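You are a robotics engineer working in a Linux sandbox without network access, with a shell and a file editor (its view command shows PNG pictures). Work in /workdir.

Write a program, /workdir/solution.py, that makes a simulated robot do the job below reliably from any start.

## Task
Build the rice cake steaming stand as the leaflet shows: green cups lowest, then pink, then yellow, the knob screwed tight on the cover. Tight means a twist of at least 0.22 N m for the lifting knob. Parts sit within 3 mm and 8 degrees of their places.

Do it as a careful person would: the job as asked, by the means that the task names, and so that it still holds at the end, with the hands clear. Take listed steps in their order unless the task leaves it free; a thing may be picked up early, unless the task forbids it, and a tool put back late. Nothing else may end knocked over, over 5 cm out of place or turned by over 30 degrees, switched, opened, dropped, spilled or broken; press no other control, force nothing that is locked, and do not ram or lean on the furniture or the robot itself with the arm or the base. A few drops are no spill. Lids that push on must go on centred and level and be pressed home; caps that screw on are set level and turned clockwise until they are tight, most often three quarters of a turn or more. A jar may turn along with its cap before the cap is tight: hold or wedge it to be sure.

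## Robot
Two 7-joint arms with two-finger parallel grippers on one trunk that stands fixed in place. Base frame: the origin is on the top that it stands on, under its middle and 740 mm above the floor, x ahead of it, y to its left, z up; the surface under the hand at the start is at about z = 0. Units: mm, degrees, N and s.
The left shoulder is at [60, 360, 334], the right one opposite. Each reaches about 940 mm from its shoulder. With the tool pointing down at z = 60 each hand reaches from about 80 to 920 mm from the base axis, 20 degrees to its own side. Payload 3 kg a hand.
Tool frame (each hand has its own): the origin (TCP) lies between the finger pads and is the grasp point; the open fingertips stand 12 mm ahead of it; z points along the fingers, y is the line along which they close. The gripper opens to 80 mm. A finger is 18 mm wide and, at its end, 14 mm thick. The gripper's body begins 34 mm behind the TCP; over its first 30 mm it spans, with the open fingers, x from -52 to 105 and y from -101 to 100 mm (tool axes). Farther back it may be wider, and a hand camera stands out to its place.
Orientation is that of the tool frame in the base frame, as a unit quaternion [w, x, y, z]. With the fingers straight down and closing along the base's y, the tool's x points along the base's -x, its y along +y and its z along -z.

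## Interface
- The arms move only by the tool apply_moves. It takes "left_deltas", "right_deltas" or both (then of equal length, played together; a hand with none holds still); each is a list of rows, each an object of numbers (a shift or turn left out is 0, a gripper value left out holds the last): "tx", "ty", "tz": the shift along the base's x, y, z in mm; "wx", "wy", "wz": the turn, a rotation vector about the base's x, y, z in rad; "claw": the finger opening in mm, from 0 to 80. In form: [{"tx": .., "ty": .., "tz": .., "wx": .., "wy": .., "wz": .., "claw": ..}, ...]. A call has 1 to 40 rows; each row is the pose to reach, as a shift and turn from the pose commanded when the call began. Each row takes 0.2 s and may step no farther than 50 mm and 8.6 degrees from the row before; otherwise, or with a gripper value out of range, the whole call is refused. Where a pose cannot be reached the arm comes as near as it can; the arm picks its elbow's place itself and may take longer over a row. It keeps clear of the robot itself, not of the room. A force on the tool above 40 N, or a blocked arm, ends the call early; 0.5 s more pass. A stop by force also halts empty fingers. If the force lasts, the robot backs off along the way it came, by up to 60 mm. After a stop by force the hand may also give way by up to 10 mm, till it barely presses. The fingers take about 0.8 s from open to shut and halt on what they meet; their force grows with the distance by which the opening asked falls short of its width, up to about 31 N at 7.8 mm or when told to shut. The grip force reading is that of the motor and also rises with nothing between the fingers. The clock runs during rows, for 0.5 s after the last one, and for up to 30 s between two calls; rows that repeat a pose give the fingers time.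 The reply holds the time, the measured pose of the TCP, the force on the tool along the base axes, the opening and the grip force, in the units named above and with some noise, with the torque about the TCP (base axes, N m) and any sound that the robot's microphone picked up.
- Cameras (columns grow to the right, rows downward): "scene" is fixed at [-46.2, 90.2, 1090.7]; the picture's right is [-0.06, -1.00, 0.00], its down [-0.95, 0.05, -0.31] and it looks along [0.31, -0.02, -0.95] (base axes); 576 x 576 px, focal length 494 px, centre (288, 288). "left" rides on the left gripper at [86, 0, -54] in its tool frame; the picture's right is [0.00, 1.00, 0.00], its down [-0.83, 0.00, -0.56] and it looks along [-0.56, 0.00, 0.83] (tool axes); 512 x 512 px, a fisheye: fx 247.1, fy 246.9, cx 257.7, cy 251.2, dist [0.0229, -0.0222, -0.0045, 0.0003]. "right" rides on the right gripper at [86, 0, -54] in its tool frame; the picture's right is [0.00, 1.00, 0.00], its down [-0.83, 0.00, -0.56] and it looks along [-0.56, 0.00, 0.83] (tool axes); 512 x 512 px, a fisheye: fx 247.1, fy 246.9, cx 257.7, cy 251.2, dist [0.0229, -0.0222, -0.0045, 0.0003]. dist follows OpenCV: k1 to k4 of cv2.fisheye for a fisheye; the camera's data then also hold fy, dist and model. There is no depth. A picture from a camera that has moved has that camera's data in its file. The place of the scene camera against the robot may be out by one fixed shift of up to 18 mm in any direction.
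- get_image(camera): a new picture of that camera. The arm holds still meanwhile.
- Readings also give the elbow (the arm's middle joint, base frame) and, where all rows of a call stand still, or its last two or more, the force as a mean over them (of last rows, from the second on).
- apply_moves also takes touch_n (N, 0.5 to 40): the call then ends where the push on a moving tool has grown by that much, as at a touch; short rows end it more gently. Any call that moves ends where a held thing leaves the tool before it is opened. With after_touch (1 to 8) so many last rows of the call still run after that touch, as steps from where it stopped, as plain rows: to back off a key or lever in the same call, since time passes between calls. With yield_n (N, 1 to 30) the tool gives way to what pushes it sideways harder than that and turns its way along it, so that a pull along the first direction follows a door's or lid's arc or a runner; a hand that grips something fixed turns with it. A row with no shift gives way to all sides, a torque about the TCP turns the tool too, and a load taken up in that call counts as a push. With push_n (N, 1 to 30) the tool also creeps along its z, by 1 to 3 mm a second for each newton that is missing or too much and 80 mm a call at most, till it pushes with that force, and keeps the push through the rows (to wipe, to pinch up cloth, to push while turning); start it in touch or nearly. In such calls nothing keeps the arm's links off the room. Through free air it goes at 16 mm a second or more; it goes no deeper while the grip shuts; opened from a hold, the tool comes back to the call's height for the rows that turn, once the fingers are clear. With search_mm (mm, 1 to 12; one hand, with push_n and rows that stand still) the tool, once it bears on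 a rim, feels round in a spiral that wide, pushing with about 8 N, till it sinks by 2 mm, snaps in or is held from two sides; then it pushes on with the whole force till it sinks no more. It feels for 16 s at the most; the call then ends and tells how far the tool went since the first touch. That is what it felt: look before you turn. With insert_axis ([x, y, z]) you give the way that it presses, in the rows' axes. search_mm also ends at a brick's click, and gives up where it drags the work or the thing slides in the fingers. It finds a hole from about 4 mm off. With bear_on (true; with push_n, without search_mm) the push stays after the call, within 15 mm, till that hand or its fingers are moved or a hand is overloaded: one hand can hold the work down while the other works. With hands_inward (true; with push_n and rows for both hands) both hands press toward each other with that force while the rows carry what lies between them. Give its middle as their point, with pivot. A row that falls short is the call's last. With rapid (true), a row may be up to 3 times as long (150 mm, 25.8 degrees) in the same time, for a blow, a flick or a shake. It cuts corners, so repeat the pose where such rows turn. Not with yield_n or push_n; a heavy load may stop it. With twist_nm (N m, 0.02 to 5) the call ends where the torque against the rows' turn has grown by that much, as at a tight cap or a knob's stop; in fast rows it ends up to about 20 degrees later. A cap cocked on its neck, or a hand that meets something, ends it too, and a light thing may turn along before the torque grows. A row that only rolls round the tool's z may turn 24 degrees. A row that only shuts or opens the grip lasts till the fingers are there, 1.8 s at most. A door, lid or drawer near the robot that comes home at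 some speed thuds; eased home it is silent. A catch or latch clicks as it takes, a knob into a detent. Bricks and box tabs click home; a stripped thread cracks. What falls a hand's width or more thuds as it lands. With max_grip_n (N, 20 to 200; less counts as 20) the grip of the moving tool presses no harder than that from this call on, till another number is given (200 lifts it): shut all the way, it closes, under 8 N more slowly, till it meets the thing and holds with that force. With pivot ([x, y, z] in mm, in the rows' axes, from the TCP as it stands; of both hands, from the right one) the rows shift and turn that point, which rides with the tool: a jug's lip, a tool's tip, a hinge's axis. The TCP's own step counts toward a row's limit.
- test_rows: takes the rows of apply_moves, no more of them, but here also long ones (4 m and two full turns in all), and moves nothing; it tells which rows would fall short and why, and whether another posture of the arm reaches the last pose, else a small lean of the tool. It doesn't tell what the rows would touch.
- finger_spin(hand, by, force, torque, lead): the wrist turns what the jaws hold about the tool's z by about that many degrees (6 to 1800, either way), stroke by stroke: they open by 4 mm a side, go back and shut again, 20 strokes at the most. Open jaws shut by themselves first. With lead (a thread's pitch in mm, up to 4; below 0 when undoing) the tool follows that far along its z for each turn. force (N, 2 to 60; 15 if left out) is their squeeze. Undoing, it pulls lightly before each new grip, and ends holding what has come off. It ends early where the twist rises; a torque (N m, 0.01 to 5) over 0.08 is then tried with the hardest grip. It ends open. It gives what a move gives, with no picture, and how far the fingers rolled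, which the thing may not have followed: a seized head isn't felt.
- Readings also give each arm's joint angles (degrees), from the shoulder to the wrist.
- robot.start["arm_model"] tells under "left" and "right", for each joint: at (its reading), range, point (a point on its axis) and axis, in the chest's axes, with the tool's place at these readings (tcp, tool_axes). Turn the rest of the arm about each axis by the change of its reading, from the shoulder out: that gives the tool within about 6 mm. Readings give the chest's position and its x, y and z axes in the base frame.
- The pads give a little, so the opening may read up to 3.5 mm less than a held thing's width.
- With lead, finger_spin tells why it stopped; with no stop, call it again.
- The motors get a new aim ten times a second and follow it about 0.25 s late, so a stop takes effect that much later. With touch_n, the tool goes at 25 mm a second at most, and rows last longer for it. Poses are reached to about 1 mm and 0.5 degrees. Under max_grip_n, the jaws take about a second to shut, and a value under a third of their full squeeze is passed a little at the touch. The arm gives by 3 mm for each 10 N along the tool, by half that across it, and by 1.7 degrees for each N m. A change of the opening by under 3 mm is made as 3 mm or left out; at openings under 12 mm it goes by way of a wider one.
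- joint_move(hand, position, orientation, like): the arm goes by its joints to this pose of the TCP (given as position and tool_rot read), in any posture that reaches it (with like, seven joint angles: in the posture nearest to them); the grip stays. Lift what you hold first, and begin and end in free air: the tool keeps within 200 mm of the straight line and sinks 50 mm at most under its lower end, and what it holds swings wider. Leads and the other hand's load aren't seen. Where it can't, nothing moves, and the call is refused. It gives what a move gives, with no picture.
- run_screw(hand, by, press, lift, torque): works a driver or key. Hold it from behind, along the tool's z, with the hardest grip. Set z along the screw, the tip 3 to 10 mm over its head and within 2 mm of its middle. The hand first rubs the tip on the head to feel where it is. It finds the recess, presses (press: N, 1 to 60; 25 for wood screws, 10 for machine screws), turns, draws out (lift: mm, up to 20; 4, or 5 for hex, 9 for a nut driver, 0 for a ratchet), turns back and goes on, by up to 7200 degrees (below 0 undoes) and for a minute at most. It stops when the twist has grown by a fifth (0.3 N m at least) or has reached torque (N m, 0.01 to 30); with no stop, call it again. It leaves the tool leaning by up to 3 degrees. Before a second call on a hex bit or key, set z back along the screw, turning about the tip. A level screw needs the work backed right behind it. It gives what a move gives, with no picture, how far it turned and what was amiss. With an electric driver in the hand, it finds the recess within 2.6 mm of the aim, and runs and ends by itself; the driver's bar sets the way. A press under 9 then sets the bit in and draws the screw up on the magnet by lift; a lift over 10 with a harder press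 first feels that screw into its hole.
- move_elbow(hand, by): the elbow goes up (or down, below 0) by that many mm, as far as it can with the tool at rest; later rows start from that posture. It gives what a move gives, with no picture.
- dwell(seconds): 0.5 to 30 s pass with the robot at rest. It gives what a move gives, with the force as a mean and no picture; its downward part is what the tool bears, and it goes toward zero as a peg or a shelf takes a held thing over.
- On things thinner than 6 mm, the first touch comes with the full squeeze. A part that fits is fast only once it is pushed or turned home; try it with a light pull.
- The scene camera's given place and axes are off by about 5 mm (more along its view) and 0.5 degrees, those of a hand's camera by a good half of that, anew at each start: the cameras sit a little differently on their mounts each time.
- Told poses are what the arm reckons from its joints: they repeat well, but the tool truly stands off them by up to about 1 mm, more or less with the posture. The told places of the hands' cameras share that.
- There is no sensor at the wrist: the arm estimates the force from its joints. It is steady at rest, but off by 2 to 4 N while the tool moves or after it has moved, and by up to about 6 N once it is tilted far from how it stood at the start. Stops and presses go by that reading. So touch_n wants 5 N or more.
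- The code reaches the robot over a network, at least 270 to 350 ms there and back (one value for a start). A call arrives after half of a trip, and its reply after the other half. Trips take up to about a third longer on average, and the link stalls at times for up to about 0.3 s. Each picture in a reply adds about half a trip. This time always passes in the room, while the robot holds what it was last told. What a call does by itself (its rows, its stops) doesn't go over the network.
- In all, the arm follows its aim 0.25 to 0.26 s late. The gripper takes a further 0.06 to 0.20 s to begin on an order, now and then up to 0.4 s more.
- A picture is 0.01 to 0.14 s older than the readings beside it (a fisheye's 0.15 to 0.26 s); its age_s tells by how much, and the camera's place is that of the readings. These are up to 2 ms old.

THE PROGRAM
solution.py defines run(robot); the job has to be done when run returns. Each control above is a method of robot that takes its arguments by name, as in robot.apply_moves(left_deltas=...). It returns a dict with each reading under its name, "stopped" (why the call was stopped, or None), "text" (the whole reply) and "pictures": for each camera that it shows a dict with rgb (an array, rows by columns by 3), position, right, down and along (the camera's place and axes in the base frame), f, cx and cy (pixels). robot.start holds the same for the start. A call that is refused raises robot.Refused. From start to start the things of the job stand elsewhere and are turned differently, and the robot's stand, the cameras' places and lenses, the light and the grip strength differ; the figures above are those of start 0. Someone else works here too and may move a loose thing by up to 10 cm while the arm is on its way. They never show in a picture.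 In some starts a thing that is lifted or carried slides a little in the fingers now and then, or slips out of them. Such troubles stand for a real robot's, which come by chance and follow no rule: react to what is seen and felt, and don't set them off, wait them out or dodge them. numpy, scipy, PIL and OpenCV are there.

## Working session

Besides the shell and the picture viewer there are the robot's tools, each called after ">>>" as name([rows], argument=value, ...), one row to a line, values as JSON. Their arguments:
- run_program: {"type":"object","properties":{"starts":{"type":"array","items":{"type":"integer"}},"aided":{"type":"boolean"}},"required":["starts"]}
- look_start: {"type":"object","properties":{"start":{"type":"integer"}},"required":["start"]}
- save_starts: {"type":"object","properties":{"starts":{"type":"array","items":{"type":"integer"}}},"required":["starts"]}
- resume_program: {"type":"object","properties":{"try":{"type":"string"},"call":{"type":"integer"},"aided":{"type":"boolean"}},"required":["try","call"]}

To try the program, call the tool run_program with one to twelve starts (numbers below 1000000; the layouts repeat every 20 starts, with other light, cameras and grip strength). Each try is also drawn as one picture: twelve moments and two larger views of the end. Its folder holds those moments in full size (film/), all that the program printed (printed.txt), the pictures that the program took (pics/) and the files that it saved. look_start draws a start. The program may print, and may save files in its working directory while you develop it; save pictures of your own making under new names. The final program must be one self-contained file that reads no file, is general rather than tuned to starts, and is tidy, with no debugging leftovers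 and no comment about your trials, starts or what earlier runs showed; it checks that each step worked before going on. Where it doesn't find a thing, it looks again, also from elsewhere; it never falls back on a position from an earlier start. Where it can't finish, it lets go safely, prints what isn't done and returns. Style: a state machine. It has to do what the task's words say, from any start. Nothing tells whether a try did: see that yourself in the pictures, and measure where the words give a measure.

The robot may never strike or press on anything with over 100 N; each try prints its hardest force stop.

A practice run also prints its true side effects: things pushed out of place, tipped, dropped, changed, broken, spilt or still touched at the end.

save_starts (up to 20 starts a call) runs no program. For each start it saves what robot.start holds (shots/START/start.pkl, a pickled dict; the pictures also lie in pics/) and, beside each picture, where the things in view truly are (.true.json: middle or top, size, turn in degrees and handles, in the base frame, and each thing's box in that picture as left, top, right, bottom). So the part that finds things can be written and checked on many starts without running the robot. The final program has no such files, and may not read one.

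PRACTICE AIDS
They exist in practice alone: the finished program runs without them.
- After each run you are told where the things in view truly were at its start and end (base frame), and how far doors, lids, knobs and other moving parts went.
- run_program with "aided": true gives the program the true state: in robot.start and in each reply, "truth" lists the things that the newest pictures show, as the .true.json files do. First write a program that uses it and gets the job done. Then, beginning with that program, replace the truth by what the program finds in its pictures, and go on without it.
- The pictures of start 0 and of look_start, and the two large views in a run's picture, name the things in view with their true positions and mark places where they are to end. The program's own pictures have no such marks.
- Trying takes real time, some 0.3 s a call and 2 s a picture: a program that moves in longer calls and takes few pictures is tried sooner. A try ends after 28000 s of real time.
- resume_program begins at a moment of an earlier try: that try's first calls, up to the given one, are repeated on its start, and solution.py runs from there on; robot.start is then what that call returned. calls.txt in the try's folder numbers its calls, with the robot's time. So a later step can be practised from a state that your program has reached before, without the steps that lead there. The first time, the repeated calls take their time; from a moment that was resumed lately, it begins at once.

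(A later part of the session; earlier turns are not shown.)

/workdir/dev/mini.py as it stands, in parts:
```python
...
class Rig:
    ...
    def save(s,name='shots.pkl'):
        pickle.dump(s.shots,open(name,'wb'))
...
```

View /tmp/a.png

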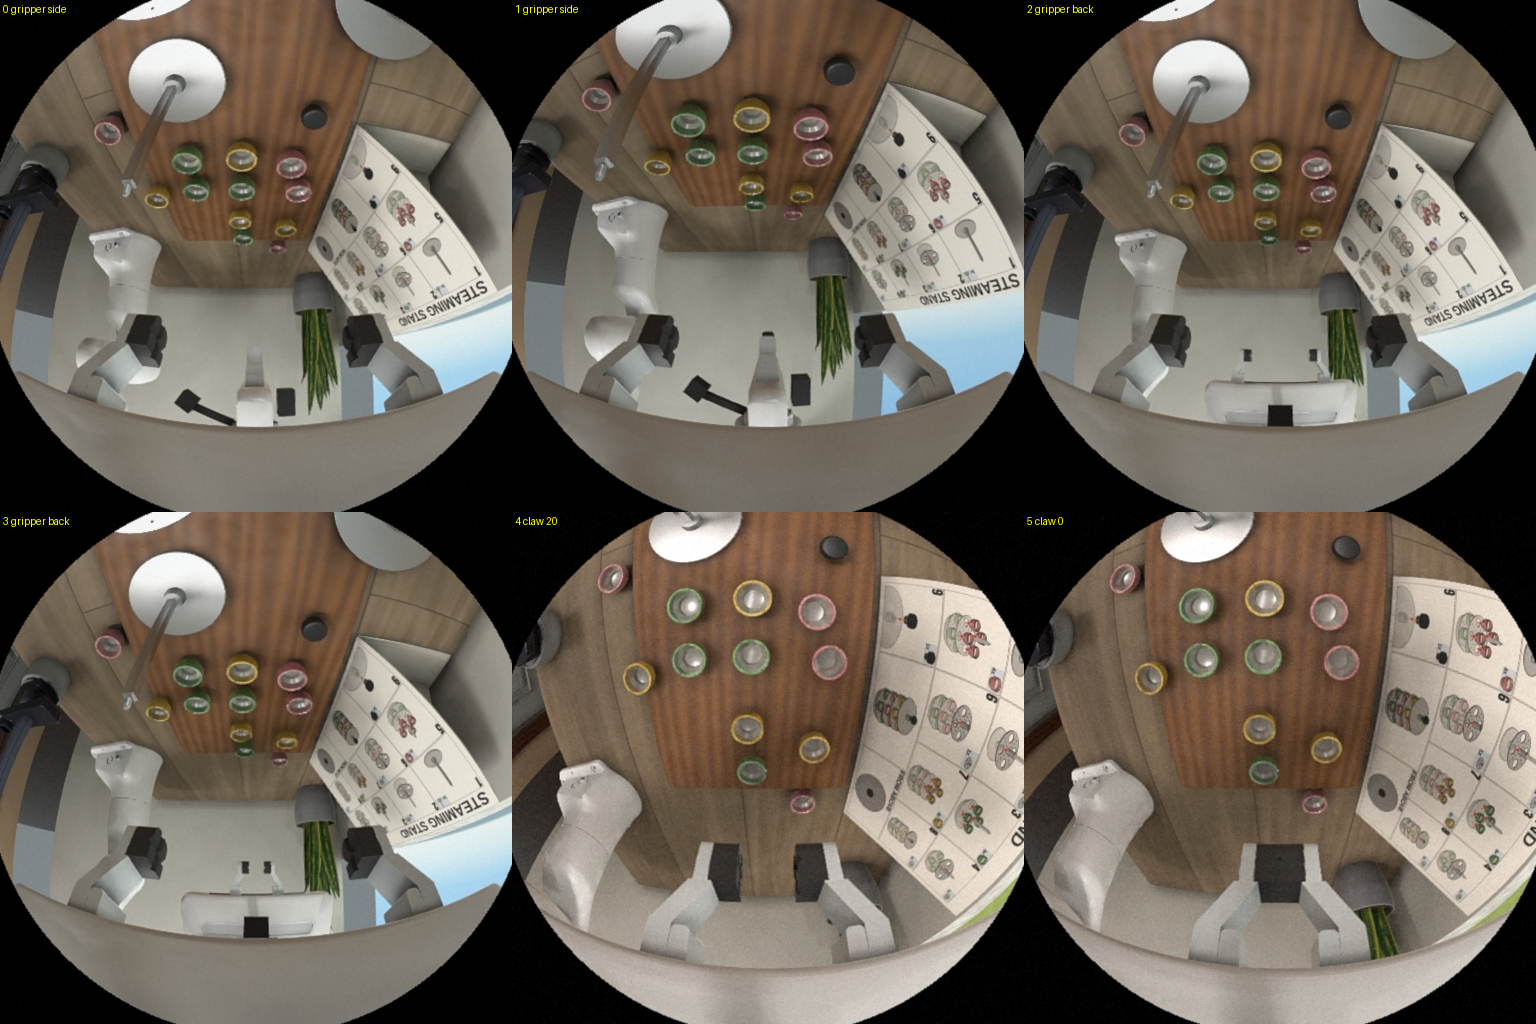

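View /tmp/b.png

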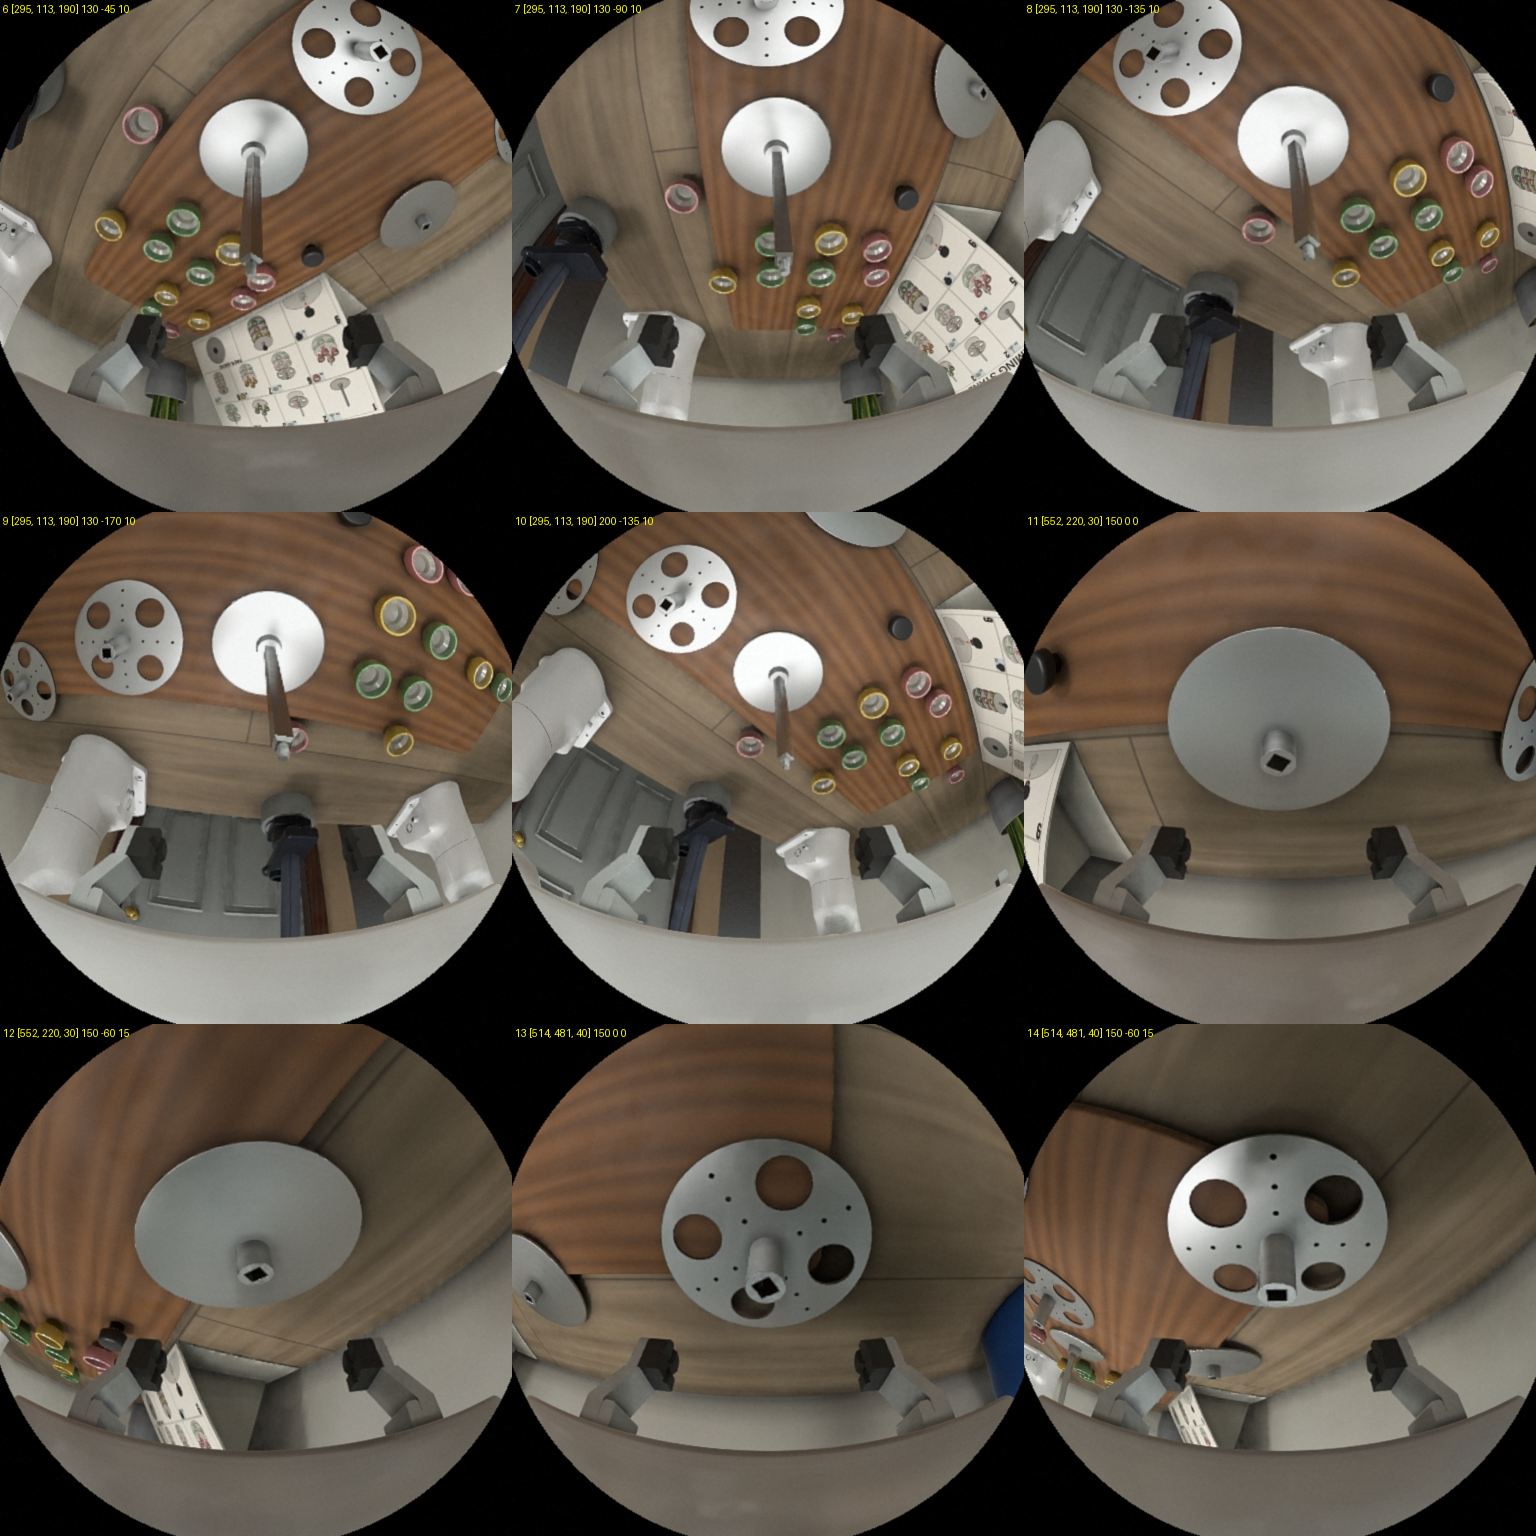

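View /tmp/c.png

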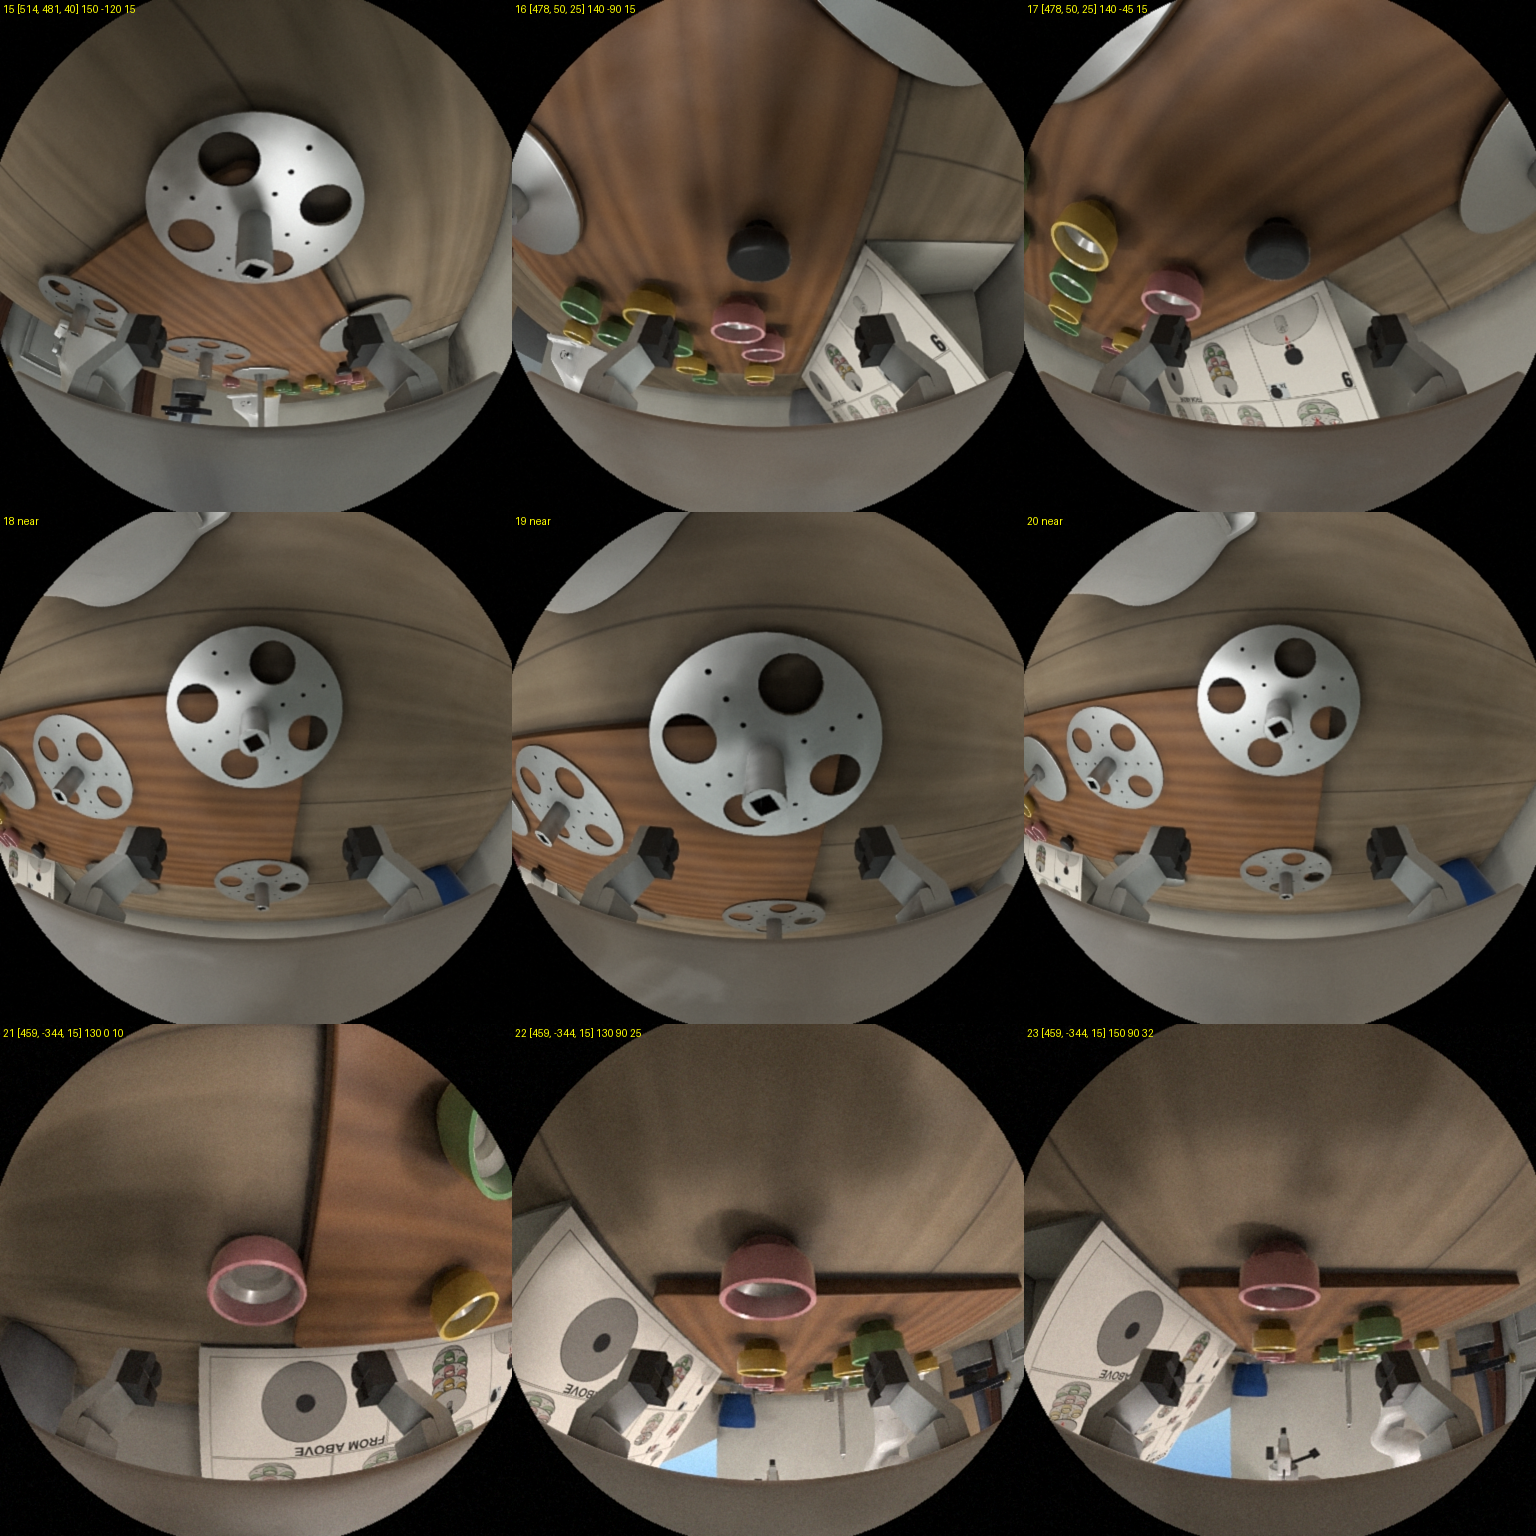

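```bash
cd /workdir && cat > dev/cam.py <<'EOF'
import numpy as np, cv2, pickle
from PIL import Image, ImageDraw
class Cam:
    def __init__(s,p):
        s.rgb=p['rgb']; s.c=np.array(p['position'],float)
        u,_,v=np.linalg.svd(np.array([p['right'],p['down'],p['along']],float).T); s.R=u@v
        s.f=np.array([p['f'],p.get('fy',p['f'])]); s.pp=np.array([p['cx'],p['cy']],float)
        s.k=np.array(p['dist']) if p.get('model')=='fisheye' else None
    def proj(s,P):
        v=(np.asarray(P,float)-s.c)@s.R
        if s.k is None: return v[...,:2]/v[...,2:]*s.f+s.pp-0.5
        r=np.hypot(v[...,0],v[...,1])+1e-9; t=np.arctan2(r,v[...,2]); t2=t*t
        td=t*(1+t2*(s.k[0]+t2*(s.k[1]+t2*(s.k[2]+t2*s.k[3]))))
        return v[...,:2]*(td/r)[...,None]*s.f+s.pp-0.5
    def ray(s,uv):
        m=(np.asarray(uv,float)+0.5-s.pp)/s.f
        if s.k is None: d=np.concatenate([m,np.ones_like(m[...,:1])],-1)
        else:
            td=np.hypot(m[...,0],m[...,1])+1e-9; t=td.copy()
            for _ in range(8):
                t2=t*t; t=td/(1+t2*(s.k[0]+t2*(s.k[1]+t2*(s.k[2]+t2*s.k[3]))))
            d=np.concatenate([m*(np.sin(t)/td)[...,None],np.cos(t)[...,None]],-1)
        d=d@s.R.T
        return d/np.linalg.norm(d,axis=-1,keepdims=True)
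def plane_view(cam,o,ex,ey,xr,yr,scale=4,grid=10):
    xs=np.arange(xr[0],xr[1],1/scale); ys=np.arange(yr[1],yr[0],-1/scale)
    X,Y=np.meshgrid(xs,ys); P=np.array(o)+X[...,None]*np.array(ex)+Y[...,None]*np.array(ey)
    uv=cam.proj(P).astype(np.float32)
    im=Image.fromarray(cv2.remap(cam.rgb,uv[...,0],uv[...,1],cv2.INTER_CUBIC)); d=ImageDraw.Draw(im,'RGBA')
    if grid:
        for x in range(int(np.ceil(xr[0]/grid))*grid,int(xr[1]),grid):
            u=(x-xr[0])*scale; d.line([(u,0),(u,im.size[1])],fill=(0,255,255,60)); d.text((u+1,0),str(x),fill=(255,255,0))
        for y in range(int(np.ceil(yr[0]/grid))*grid,int(yr[1]),grid):
            v=(yr[1]-y)*scale; d.line([(0,v),(im.size[0],v)],fill=(0,255,255,60)); d.text((0,v),str(y),fill=(255,255,0))
    return im
def hcat(ims,out,cols=None):
    cols=cols or len(ims); w=max(i.size[0] for i in ims); h=max(i.size[1] for i in ims)
    W=Image.new('RGB',(w*cols,h*((len(ims)+cols-1)//cols)))
    for k,i in enumerate(ims): W.paste(i,((k%cols)*w,(k//cols)*h))
    W.save(out)
def load(path):
    return [Cam(r['pictures'][c]) for t,c,r in pickle.load(open(path,'rb'))]
EOF
python3 - <<'EOF'
import sys; sys.path.insert(0,'/workdir/dev')
from cam import *
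C=load('/workdir/runs/004_start0/shots.pkl')
a=plane_view(C[1],[400,-120,300],[-1,0,0],[0,0,1],(-70,120),(-20,100),4)
b=plane_view(C[2],[400,-34,300],[-1,0,0],[0,0,1],(-95,95),(-20,100),4)
c=plane_view(C[23],[450,300,250],[-1,0,0],[0,0,1],(-70,120),(-20,100),4)
d=plane_view(C[1],[400,-120+45,300],[-1,0,0],[0,0,1],(-70,120),(-20,100),4)
hcat([a,b,c,d],'/tmp/a.png',2)
EOF
```

```text
(no output)
```

View /tmp/a.png

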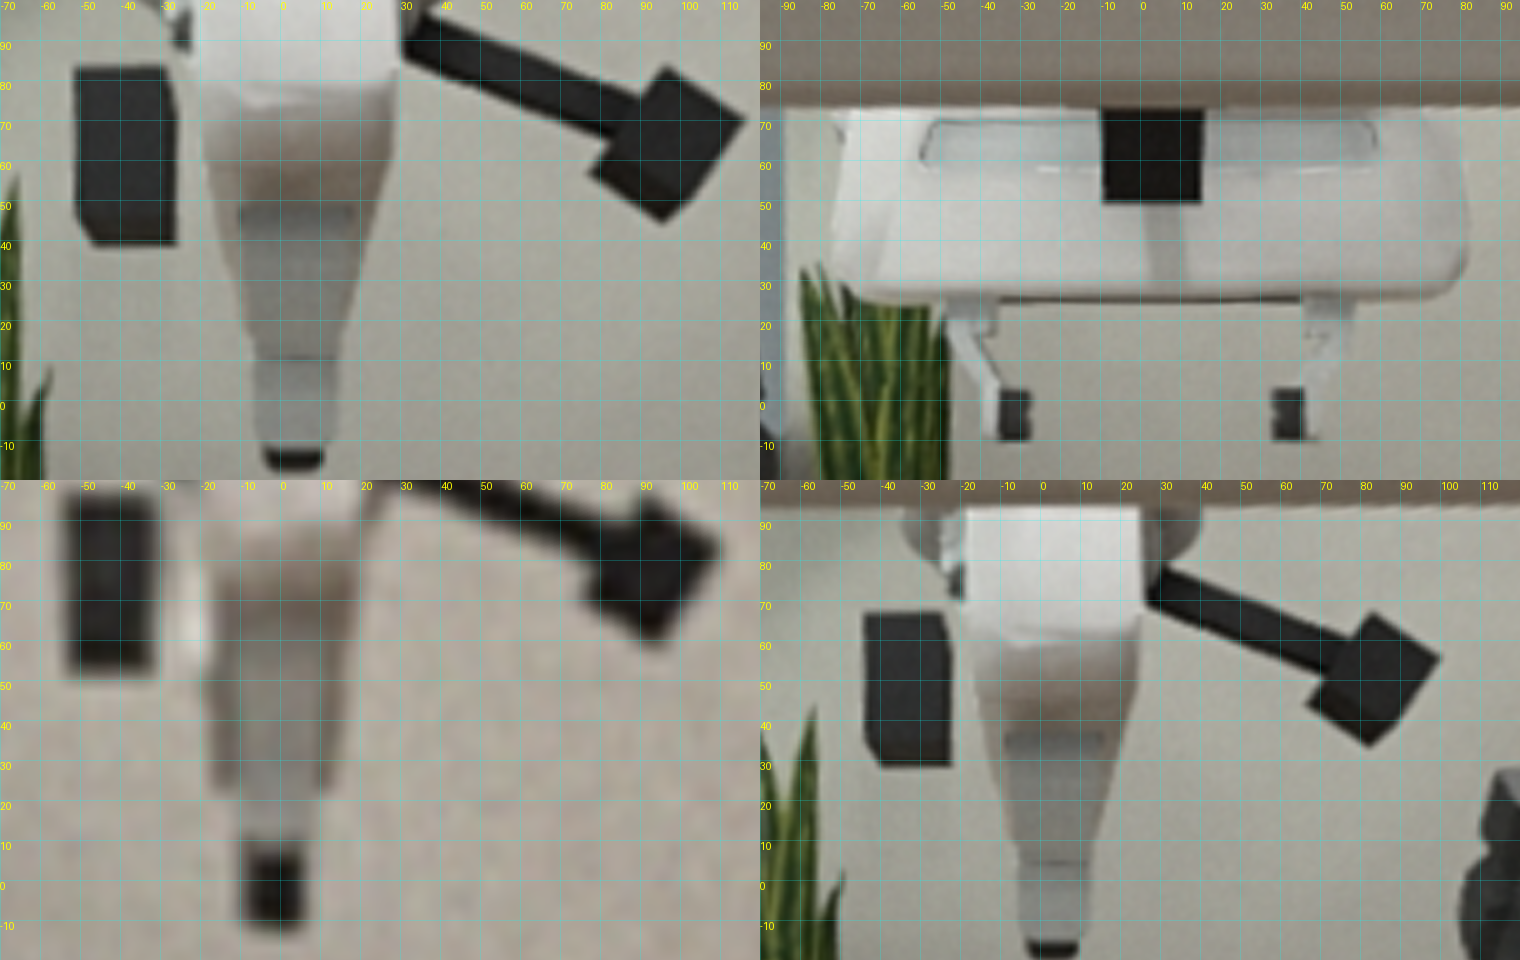

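```bash
cd /workdir && python3 - <<'EOF'
import sys; sys.path.insert(0,'/workdir/dev')
from cam import *
C=load('/workdir/runs/004_start0/shots.pkl')
ims=[]
for i in (6,7,8,9):
    uv=C[i].proj([295,113,190]).astype(int)
    u,v={6:(252,262),7:(270,262),8:(283,245),9:(282,235)}[i]
    ims.append(Image.fromarray(C[i].rgb[v-32:v+32,u-32:u+32]).resize((384,384),Image.BICUBIC))
for i in (6,7,8,9):
    u,v={6:(253,150),7:(265,150),8:(270,140),9:(268,135)}[i]
    ims.append(Image.fromarray(C[i].rgb[v-32:v+32,u-32:u+32]).resize((384,384),Image.BICUBIC))
for i,u,v in ((16,247,250),(17,254,250),(22,256,250),(23,256,250)):
    ims.append(Image.fromarray(C[i].rgb[v-56:v+56,u-56:u+56]).resize((384,384),Image.BICUBIC))
for i,u,v in ((19,254,270),(14,254,250),(11,256,240),(22,340,330)):
    ims.append(Image.fromarray(C[i].rgb[v-48:v+48,u-48:u+48]).resize((384,384),Image.BICUBIC))
hcat(ims,'/tmp/a.png',4)
EOF
```

```text
(no output)
```

View /tmp/a.png

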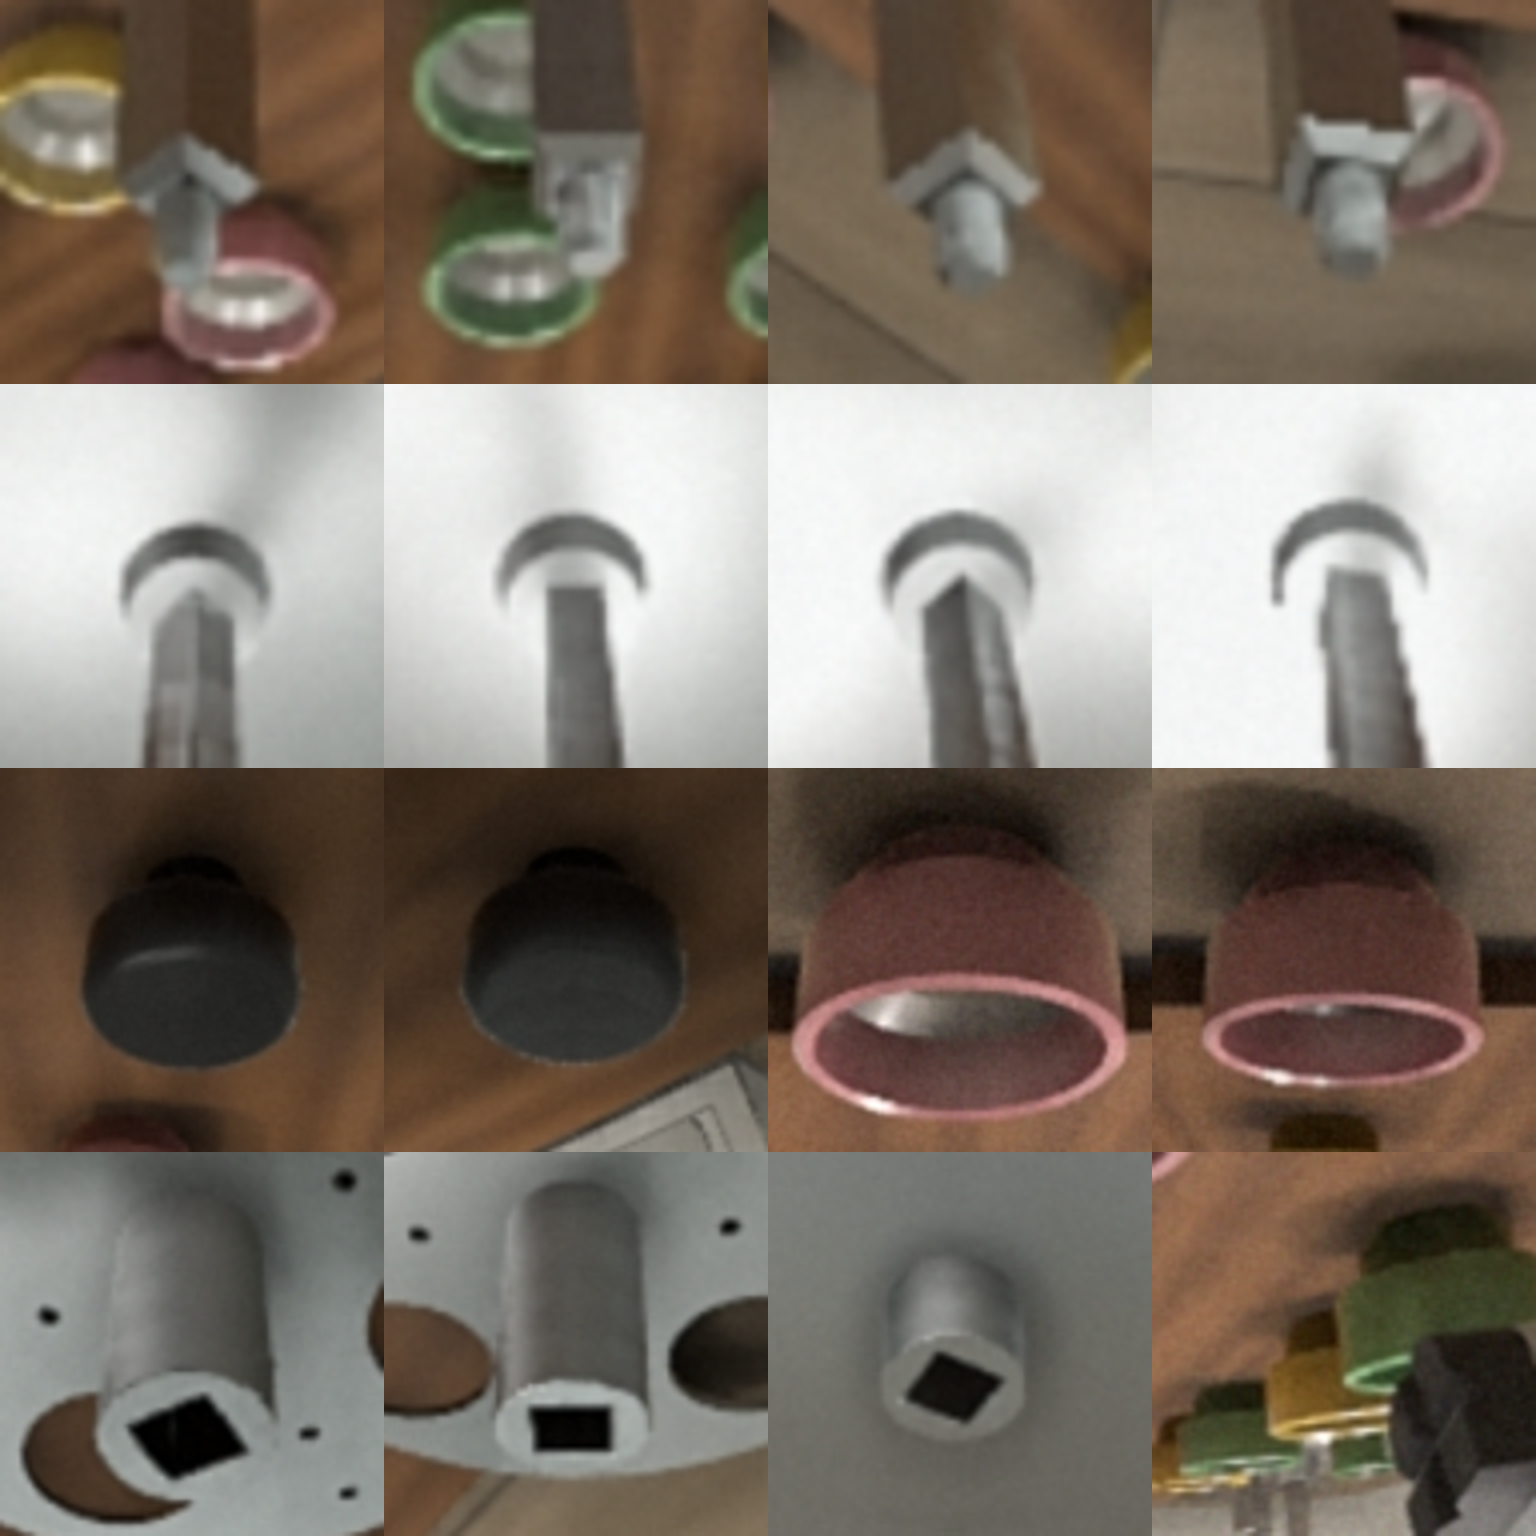

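```bash
cd /workdir && python3 - <<'EOF'
import sys; sys.path.insert(0,'/workdir/dev')
from cam import *
C=load('/workdir/runs/004_start0/shots.pkl')
ims=[plane_view(C[19],[237,472,16],[1,0,0],[0,1,0],(-80,80),(-80,80),4.5),
plane_view(C[7],[295,113,18],[1,0,0],[0,1,0],(-80,80),(-80,80),4.5),
plane_view(C[23],[459,-344,0],[1,0,0],[0,0,1],(-40,40),(-20,60),9,5),
plane_view(C[22],[295,113,0],[1,0,0],[0,0,1],(-120,120),(-10,230),3),
]
hcat(ims,'/tmp/a.png',2)
EOF
```

```text
(no output)
```

View /tmp/a.png

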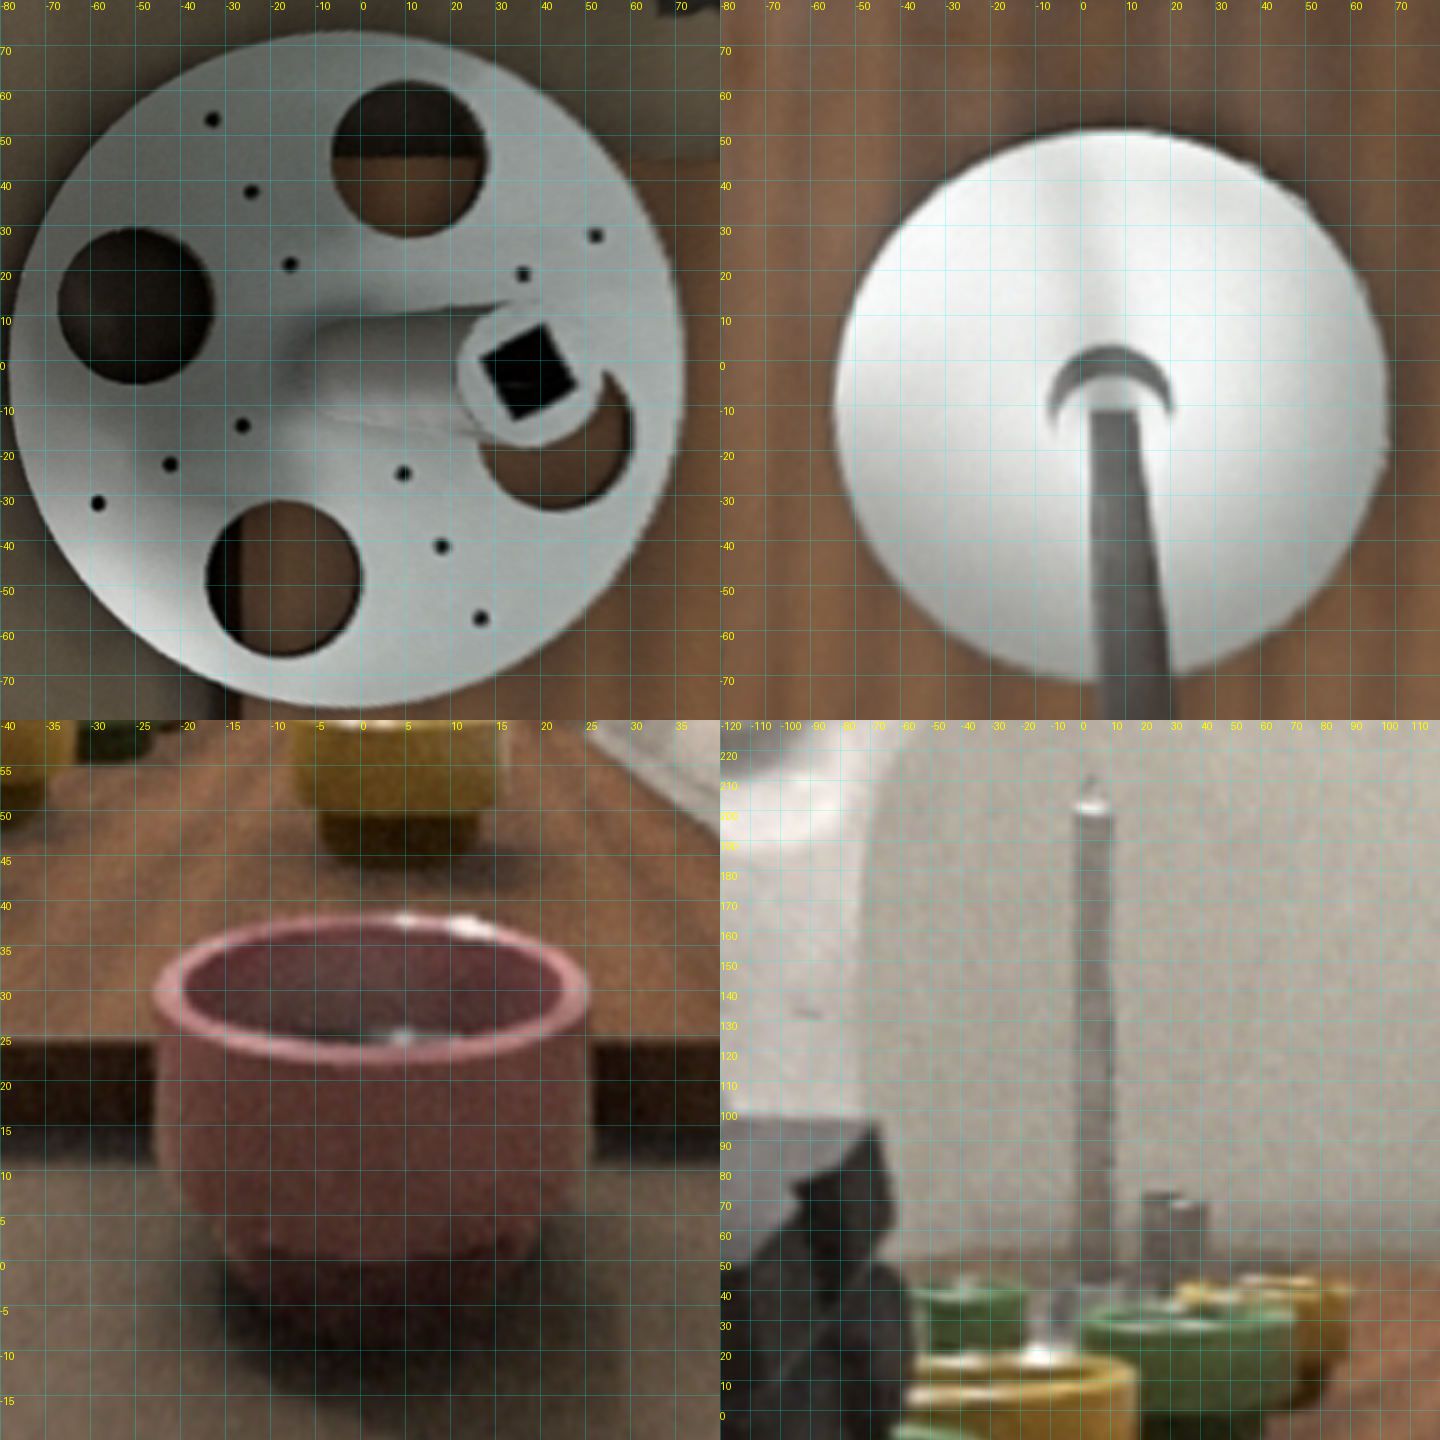

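```bash
cd /workdir && cat > dev/meas.py <<'EOF'
import numpy as np, cv2, pickle, copy
from scipy.spatial.transform import Rotation as Rot
from scipy.optimize import least_squares
from scipy.ndimage import map_coordinates
from cam import *
def quat_R(q): return Rot.from_quat([q[1],q[2],q[3],q[0]]).as_matrix()
def mounted(cam,m):
    c=copy.copy(cam); c.c=cam.c+cam.R@m[:3]; c.R=cam.R@Rot.from_rotvec(np.radians(m[3:])).as_matrix(); return c
def samp(cam,uv):
    if not hasattr(cam,'im'): cam.im=cam.rgb.astype(np.float32)
    sh=uv.shape[:-1]; u=uv.reshape(-1,2)
    return np.stack([map_coordinates(cam.im[...,k],[u[:,1],u[:,0]],order=1,mode='nearest') for k in range(3)],-1).reshape(sh+(3,))
def edges(cam,P,T,reach):
    u=cam.proj(P); t=cam.proj(P+0.1*T)-u; t/=np.linalg.norm(t,axis=1)[:,None]; n=np.c_[t[:,1],-t[:,0]]
    s=np.arange(-reach-1,reach+1.01,0.25)
    prof=sum(samp(cam,u[:,None]+s[None,:,None]*n[:,None]+k*t[:,None]) for k in (-1,0,1))/3
    from scipy.ndimage import gaussian_filter1d
    g=np.linalg.norm(gaussian_filter1d(prof,2.5,axis=1,order=1),axis=2)*4
    i=np.argmax((g*np.exp(-0.5*(s/reach)**2))[:,4:-4],1)+4
    r=np.arange(len(i))
    for _ in range(3): i=np.clip(i+(g[r,np.minimum(i+1,len(s)-1)]>g[r,i])-1*(g[r,i-1]>g[r,i]),1,len(s)-2)
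    a,b,c=g[r,i-1],g[r,i],g[r,i+1]; ok=(b>=a)&(b>=c)&(b>5)
    off=s[i]+0.25*0.5*(a-c)/np.minimum(a-2*b+c,-1e-6)
    ok&=(np.linalg.norm(u-cam.pp,axis=1)<262)&(u.min(1)>3)&(u.max(1)<508)&(u[:,1]<315)
    return u+off[:,None]*n,n,ok
def circle(r,z,cx=0,cy=0,n=72):
    a=np.arange(n)*2*np.pi/n
    return np.c_[cx+r*np.cos(a),cy+r*np.sin(a),np.full(n,z)],np.c_[-np.sin(a),np.cos(a),0*a],np.c_[np.cos(a),np.sin(a),0*a]
def square(h,z,n=5,f=.6):
    P=[];T=[];N=[]
    for k in range(4):
        a=k*np.pi/2; e=np.array([np.cos(a),np.sin(a),0]); t=np.array([-e[1],e[0],0])
        for s in np.linspace(-f,f,n): P.append(e*h+t*h*s+[0,0,z]);T.append(t);N.append(e)
    return np.array(P),np.array(T),np.array(N)
def pose_R(v): return Rot.from_rotvec(np.radians([v[3],v[4],0])).as_matrix()@Rot.from_euler('z',v[5],degrees=True).as_matrix()
def fit(cams,params,free,model,reaches=(6,4,3,2,1.5,1.5),prior={},show=None,verbose=True):
    """model(params,i,eye)->list of (name,P,T,mask)"""
    keys=[(k,j) for k in free for j in (range(len(np.atleast_1d(params[k]))) if free[k] is None else free[k])]
    def unpack(x):
        p={k:np.array(v,float).reshape(-1).copy() for k,v in params.items()}
        for (k,j),v in zip(keys,x): p[k][j]=v
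        return {k:(v if len(v)>1 else v[0]) for k,v in p.items()}
    x=np.array([np.atleast_1d(params[k])[j] for k,j in keys],float); x0=x.copy()
    for reach in reaches:
        p=unpack(x); obs=[]
        for i,c in cams.items():
            cm=mounted(c,p['mount']); M=model(p,i,cm.c)
            if not M: continue
            P=np.concatenate([m[1] for m in M]);T=np.concatenate([m[2] for m in M]);vis=np.concatenate([m[3] for m in M])
            nm=np.concatenate([[m[0]]*len(m[1]) for m in M])
            e,n,ok=edges(cm,P,T,reach); ok&=vis; obs.append((i,e[ok],n[ok],ok,nm[ok],cm.c))
        def res(x):
            p=unpack(x); out=[]
            for i,e,n,ok,nm,eye in obs:
                P=np.concatenate([m[1] for m in model(p,i,eye)])[ok]
                out.append(((mounted(cams[i],p['mount']).proj(P)-e)*n).sum(1))
            out.append([(v-v0)/prior.get(k,100.)*0.3 for (k,j),v,v0 in zip(keys,x,x0)])
            return np.concatenate(out)
        sol=least_squares(res,x,loss='cauchy',f_scale=max(0.3,reach/5),max_nfev=12); x=sol.x
    p=unpack(x); r=res(x); k=0; stats={}; ims=[]
    for i,e,n,ok,nm,eye in obs:
        rr=r[k:k+len(e)]; k+=len(e)
        for a in np.unique(nm): stats.setdefault(str(a),[]).extend(rr[nm==a])
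        if show:
            P=np.concatenate([m[1] for m in model(p,i,eye)])[ok]; u=mounted(cams[i],p['mount']).proj(P)
            lo=u.min(0)-8; sz=(u.max(0)-u.min(0)).max()+16; sc=500/sz
            im=cv2.warpAffine(cams[i].rgb,np.array([[sc,0,-lo[0]*sc],[0,sc,-lo[1]*sc]]),(500,500),flags=cv2.INTER_CUBIC)
            for a,b in zip(u,rr): cv2.circle(im,tuple(np.round((a-lo)*sc).astype(int)),1,(0,255,0) if abs(b)<.5 else (255,0,0),-1)
            ims.append(Image.fromarray(im))
    if show: hcat(ims[:9],show,3)
    if verbose:
        for a,v in stats.items(): print(f'  {a}: n {len(v)} med {np.median(v):.2f} mad {np.median(np.abs(v)):.2f}')
        for k in free: print(k,np.round(p[k],2))
    return p
def clear_of_post(P,eye,r,z0,z1):
    """object-frame points not hidden by the cylinder about z"""
    d=eye-P; t0=np.clip((z0-P[:,2])/d[:,2],0,1); t1=np.clip((z1-P[:,2])/d[:,2],0,1)
    t=np.clip(-(P[:,:2]*d[:,:2]).sum(1)/(d[:,:2]**2).sum(1),t0,t1)
    return np.linalg.norm(P[:,:2]+t[:,None]*d[:,:2],axis=1)>r
EOF
cat > dev/m1.py <<'EOF'
from meas import *
C=load('/workdir/runs/004_start0/shots.pkl')
params=dict(mount=np.zeros(6),tA=[514,481,14,0,0,32.],tB=[237,472,14,0,0,118.],tC=[295,268,14,0,0,-90.],R=73.,th=2.,rh=17.,rc=48.,hub=10.,H=44.,bore=5.3)
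use={13:['tA'],14:['tA'],15:['tA'],18:['tB','tC'],19:['tB'],20:['tB','tC'],8:['tC'],9:['tC'],10:['tC'],6:['tC']}
def model(p,i,eye):
    out=[]
    for k in use[i]:
        v=p[k]; R=pose_R(v); e=(eye-v[:3])@R
        def add(nm,g,side=0,occl=True):
            P,T,N=g; vis=np.ones(len(P),bool)
            if side: vis&=side*((e-P)*N).sum(1)>0
            if occl: vis&=clear_of_post(P,e,12,2,46)
            out.append((nm,P@R.T+v[:3],T@R.T,vis))
        add('rimfar',circle(p['R'],p['th']),-1); add('rimnear',circle(p['R'],p.get('th2',0)),1)
        for a in np.radians([45,135,225,315]):
            add('holenear',circle(p['rh'],p['th'],p['rc']*np.cos(a),p['rc']*np.sin(a),24),1)
            add('holefar',circle(p['rh'],p.get('th3',0),p['rc']*np.cos(a),p['rc']*np.sin(a),24),-1)
        add('hub',circle(p['hub'],p['H'],n=24),0,False)
        add('bore',square(p['bore'],p['H']),0,False)
    return out
params['th2']=2.;params['th3']=2.
p=fit({i:C[i] for i in use},params,dict(mount=None,tA=[0,1,5],tB=[0,1,5],tC=[0,1,5]),model,reaches=(10,8,5,3))
p=fit({i:C[i] for i in use},p,dict(mount=None,tA=None,tB=None,tC=None,R=None,th2=None,th3=None,rh=None,rc=None,hub=None,H=None,bore=None),model,reaches=(3,2,1.5),show='/tmp/a.png')
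pickle.dump(p,open('/tmp/p1.pkl','wb'))
EOF
cd dev && time python3 m1.py
```

```text
  bore: n 240 med 0.16 mad 0.67
  holefar: n 595 med 0.12 mad 0.31
  holenear: n 445 med 0.09 mad 0.26
  hub: n 283 med -0.02 mad 1.23
  rimfar: n 556 med 0.48 mad 0.48
  rimnear: n 226 med 0.52 mad 0.52
mount [1.28 2.37 4.26 0.33 0.09 0.04]
tA [512.38 480.57  14.     0.     0.    31.77]
tB [235.49 471.5   14.     0.     0.   118.33]
tC [293.38 268.94  14.     0.     0.   -89.91]
  bore: n 240 med -0.03 mad 0.16
  holefar: n 591 med 0.01 mad 0.12
  holenear: n 449 med -0.01 mad 0.10
  hub: n 278 med 0.03 mad 0.33
  rimfar: n 555 med -0.02 mad 0.12
  rimnear: n 226 med -0.02 mad 0.14
mount [ 1.19  0.96  3.32 -0.01  0.15  0.05]
tA [5.1250e+02 4.8048e+02 1.3210e+01 8.0000e-02 1.1000e-01 3.1770e+01]
tB [2.3539e+02 4.7165e+02 1.3860e+01 6.0000e-02 9.0000e-02 1.1837e+02]
tC [ 2.9339e+02  2.6875e+02  1.3960e+01  1.9000e-01  9.0000e-02 -8.9920e+01]
R 73.91
th2 2.19
th3 1.98
rh 17.2
rc 47.96
hub 10.76
H 42.81
bore 5.46
real	0m14.863s
user	0m17.477s
sys	0m0.213s
```

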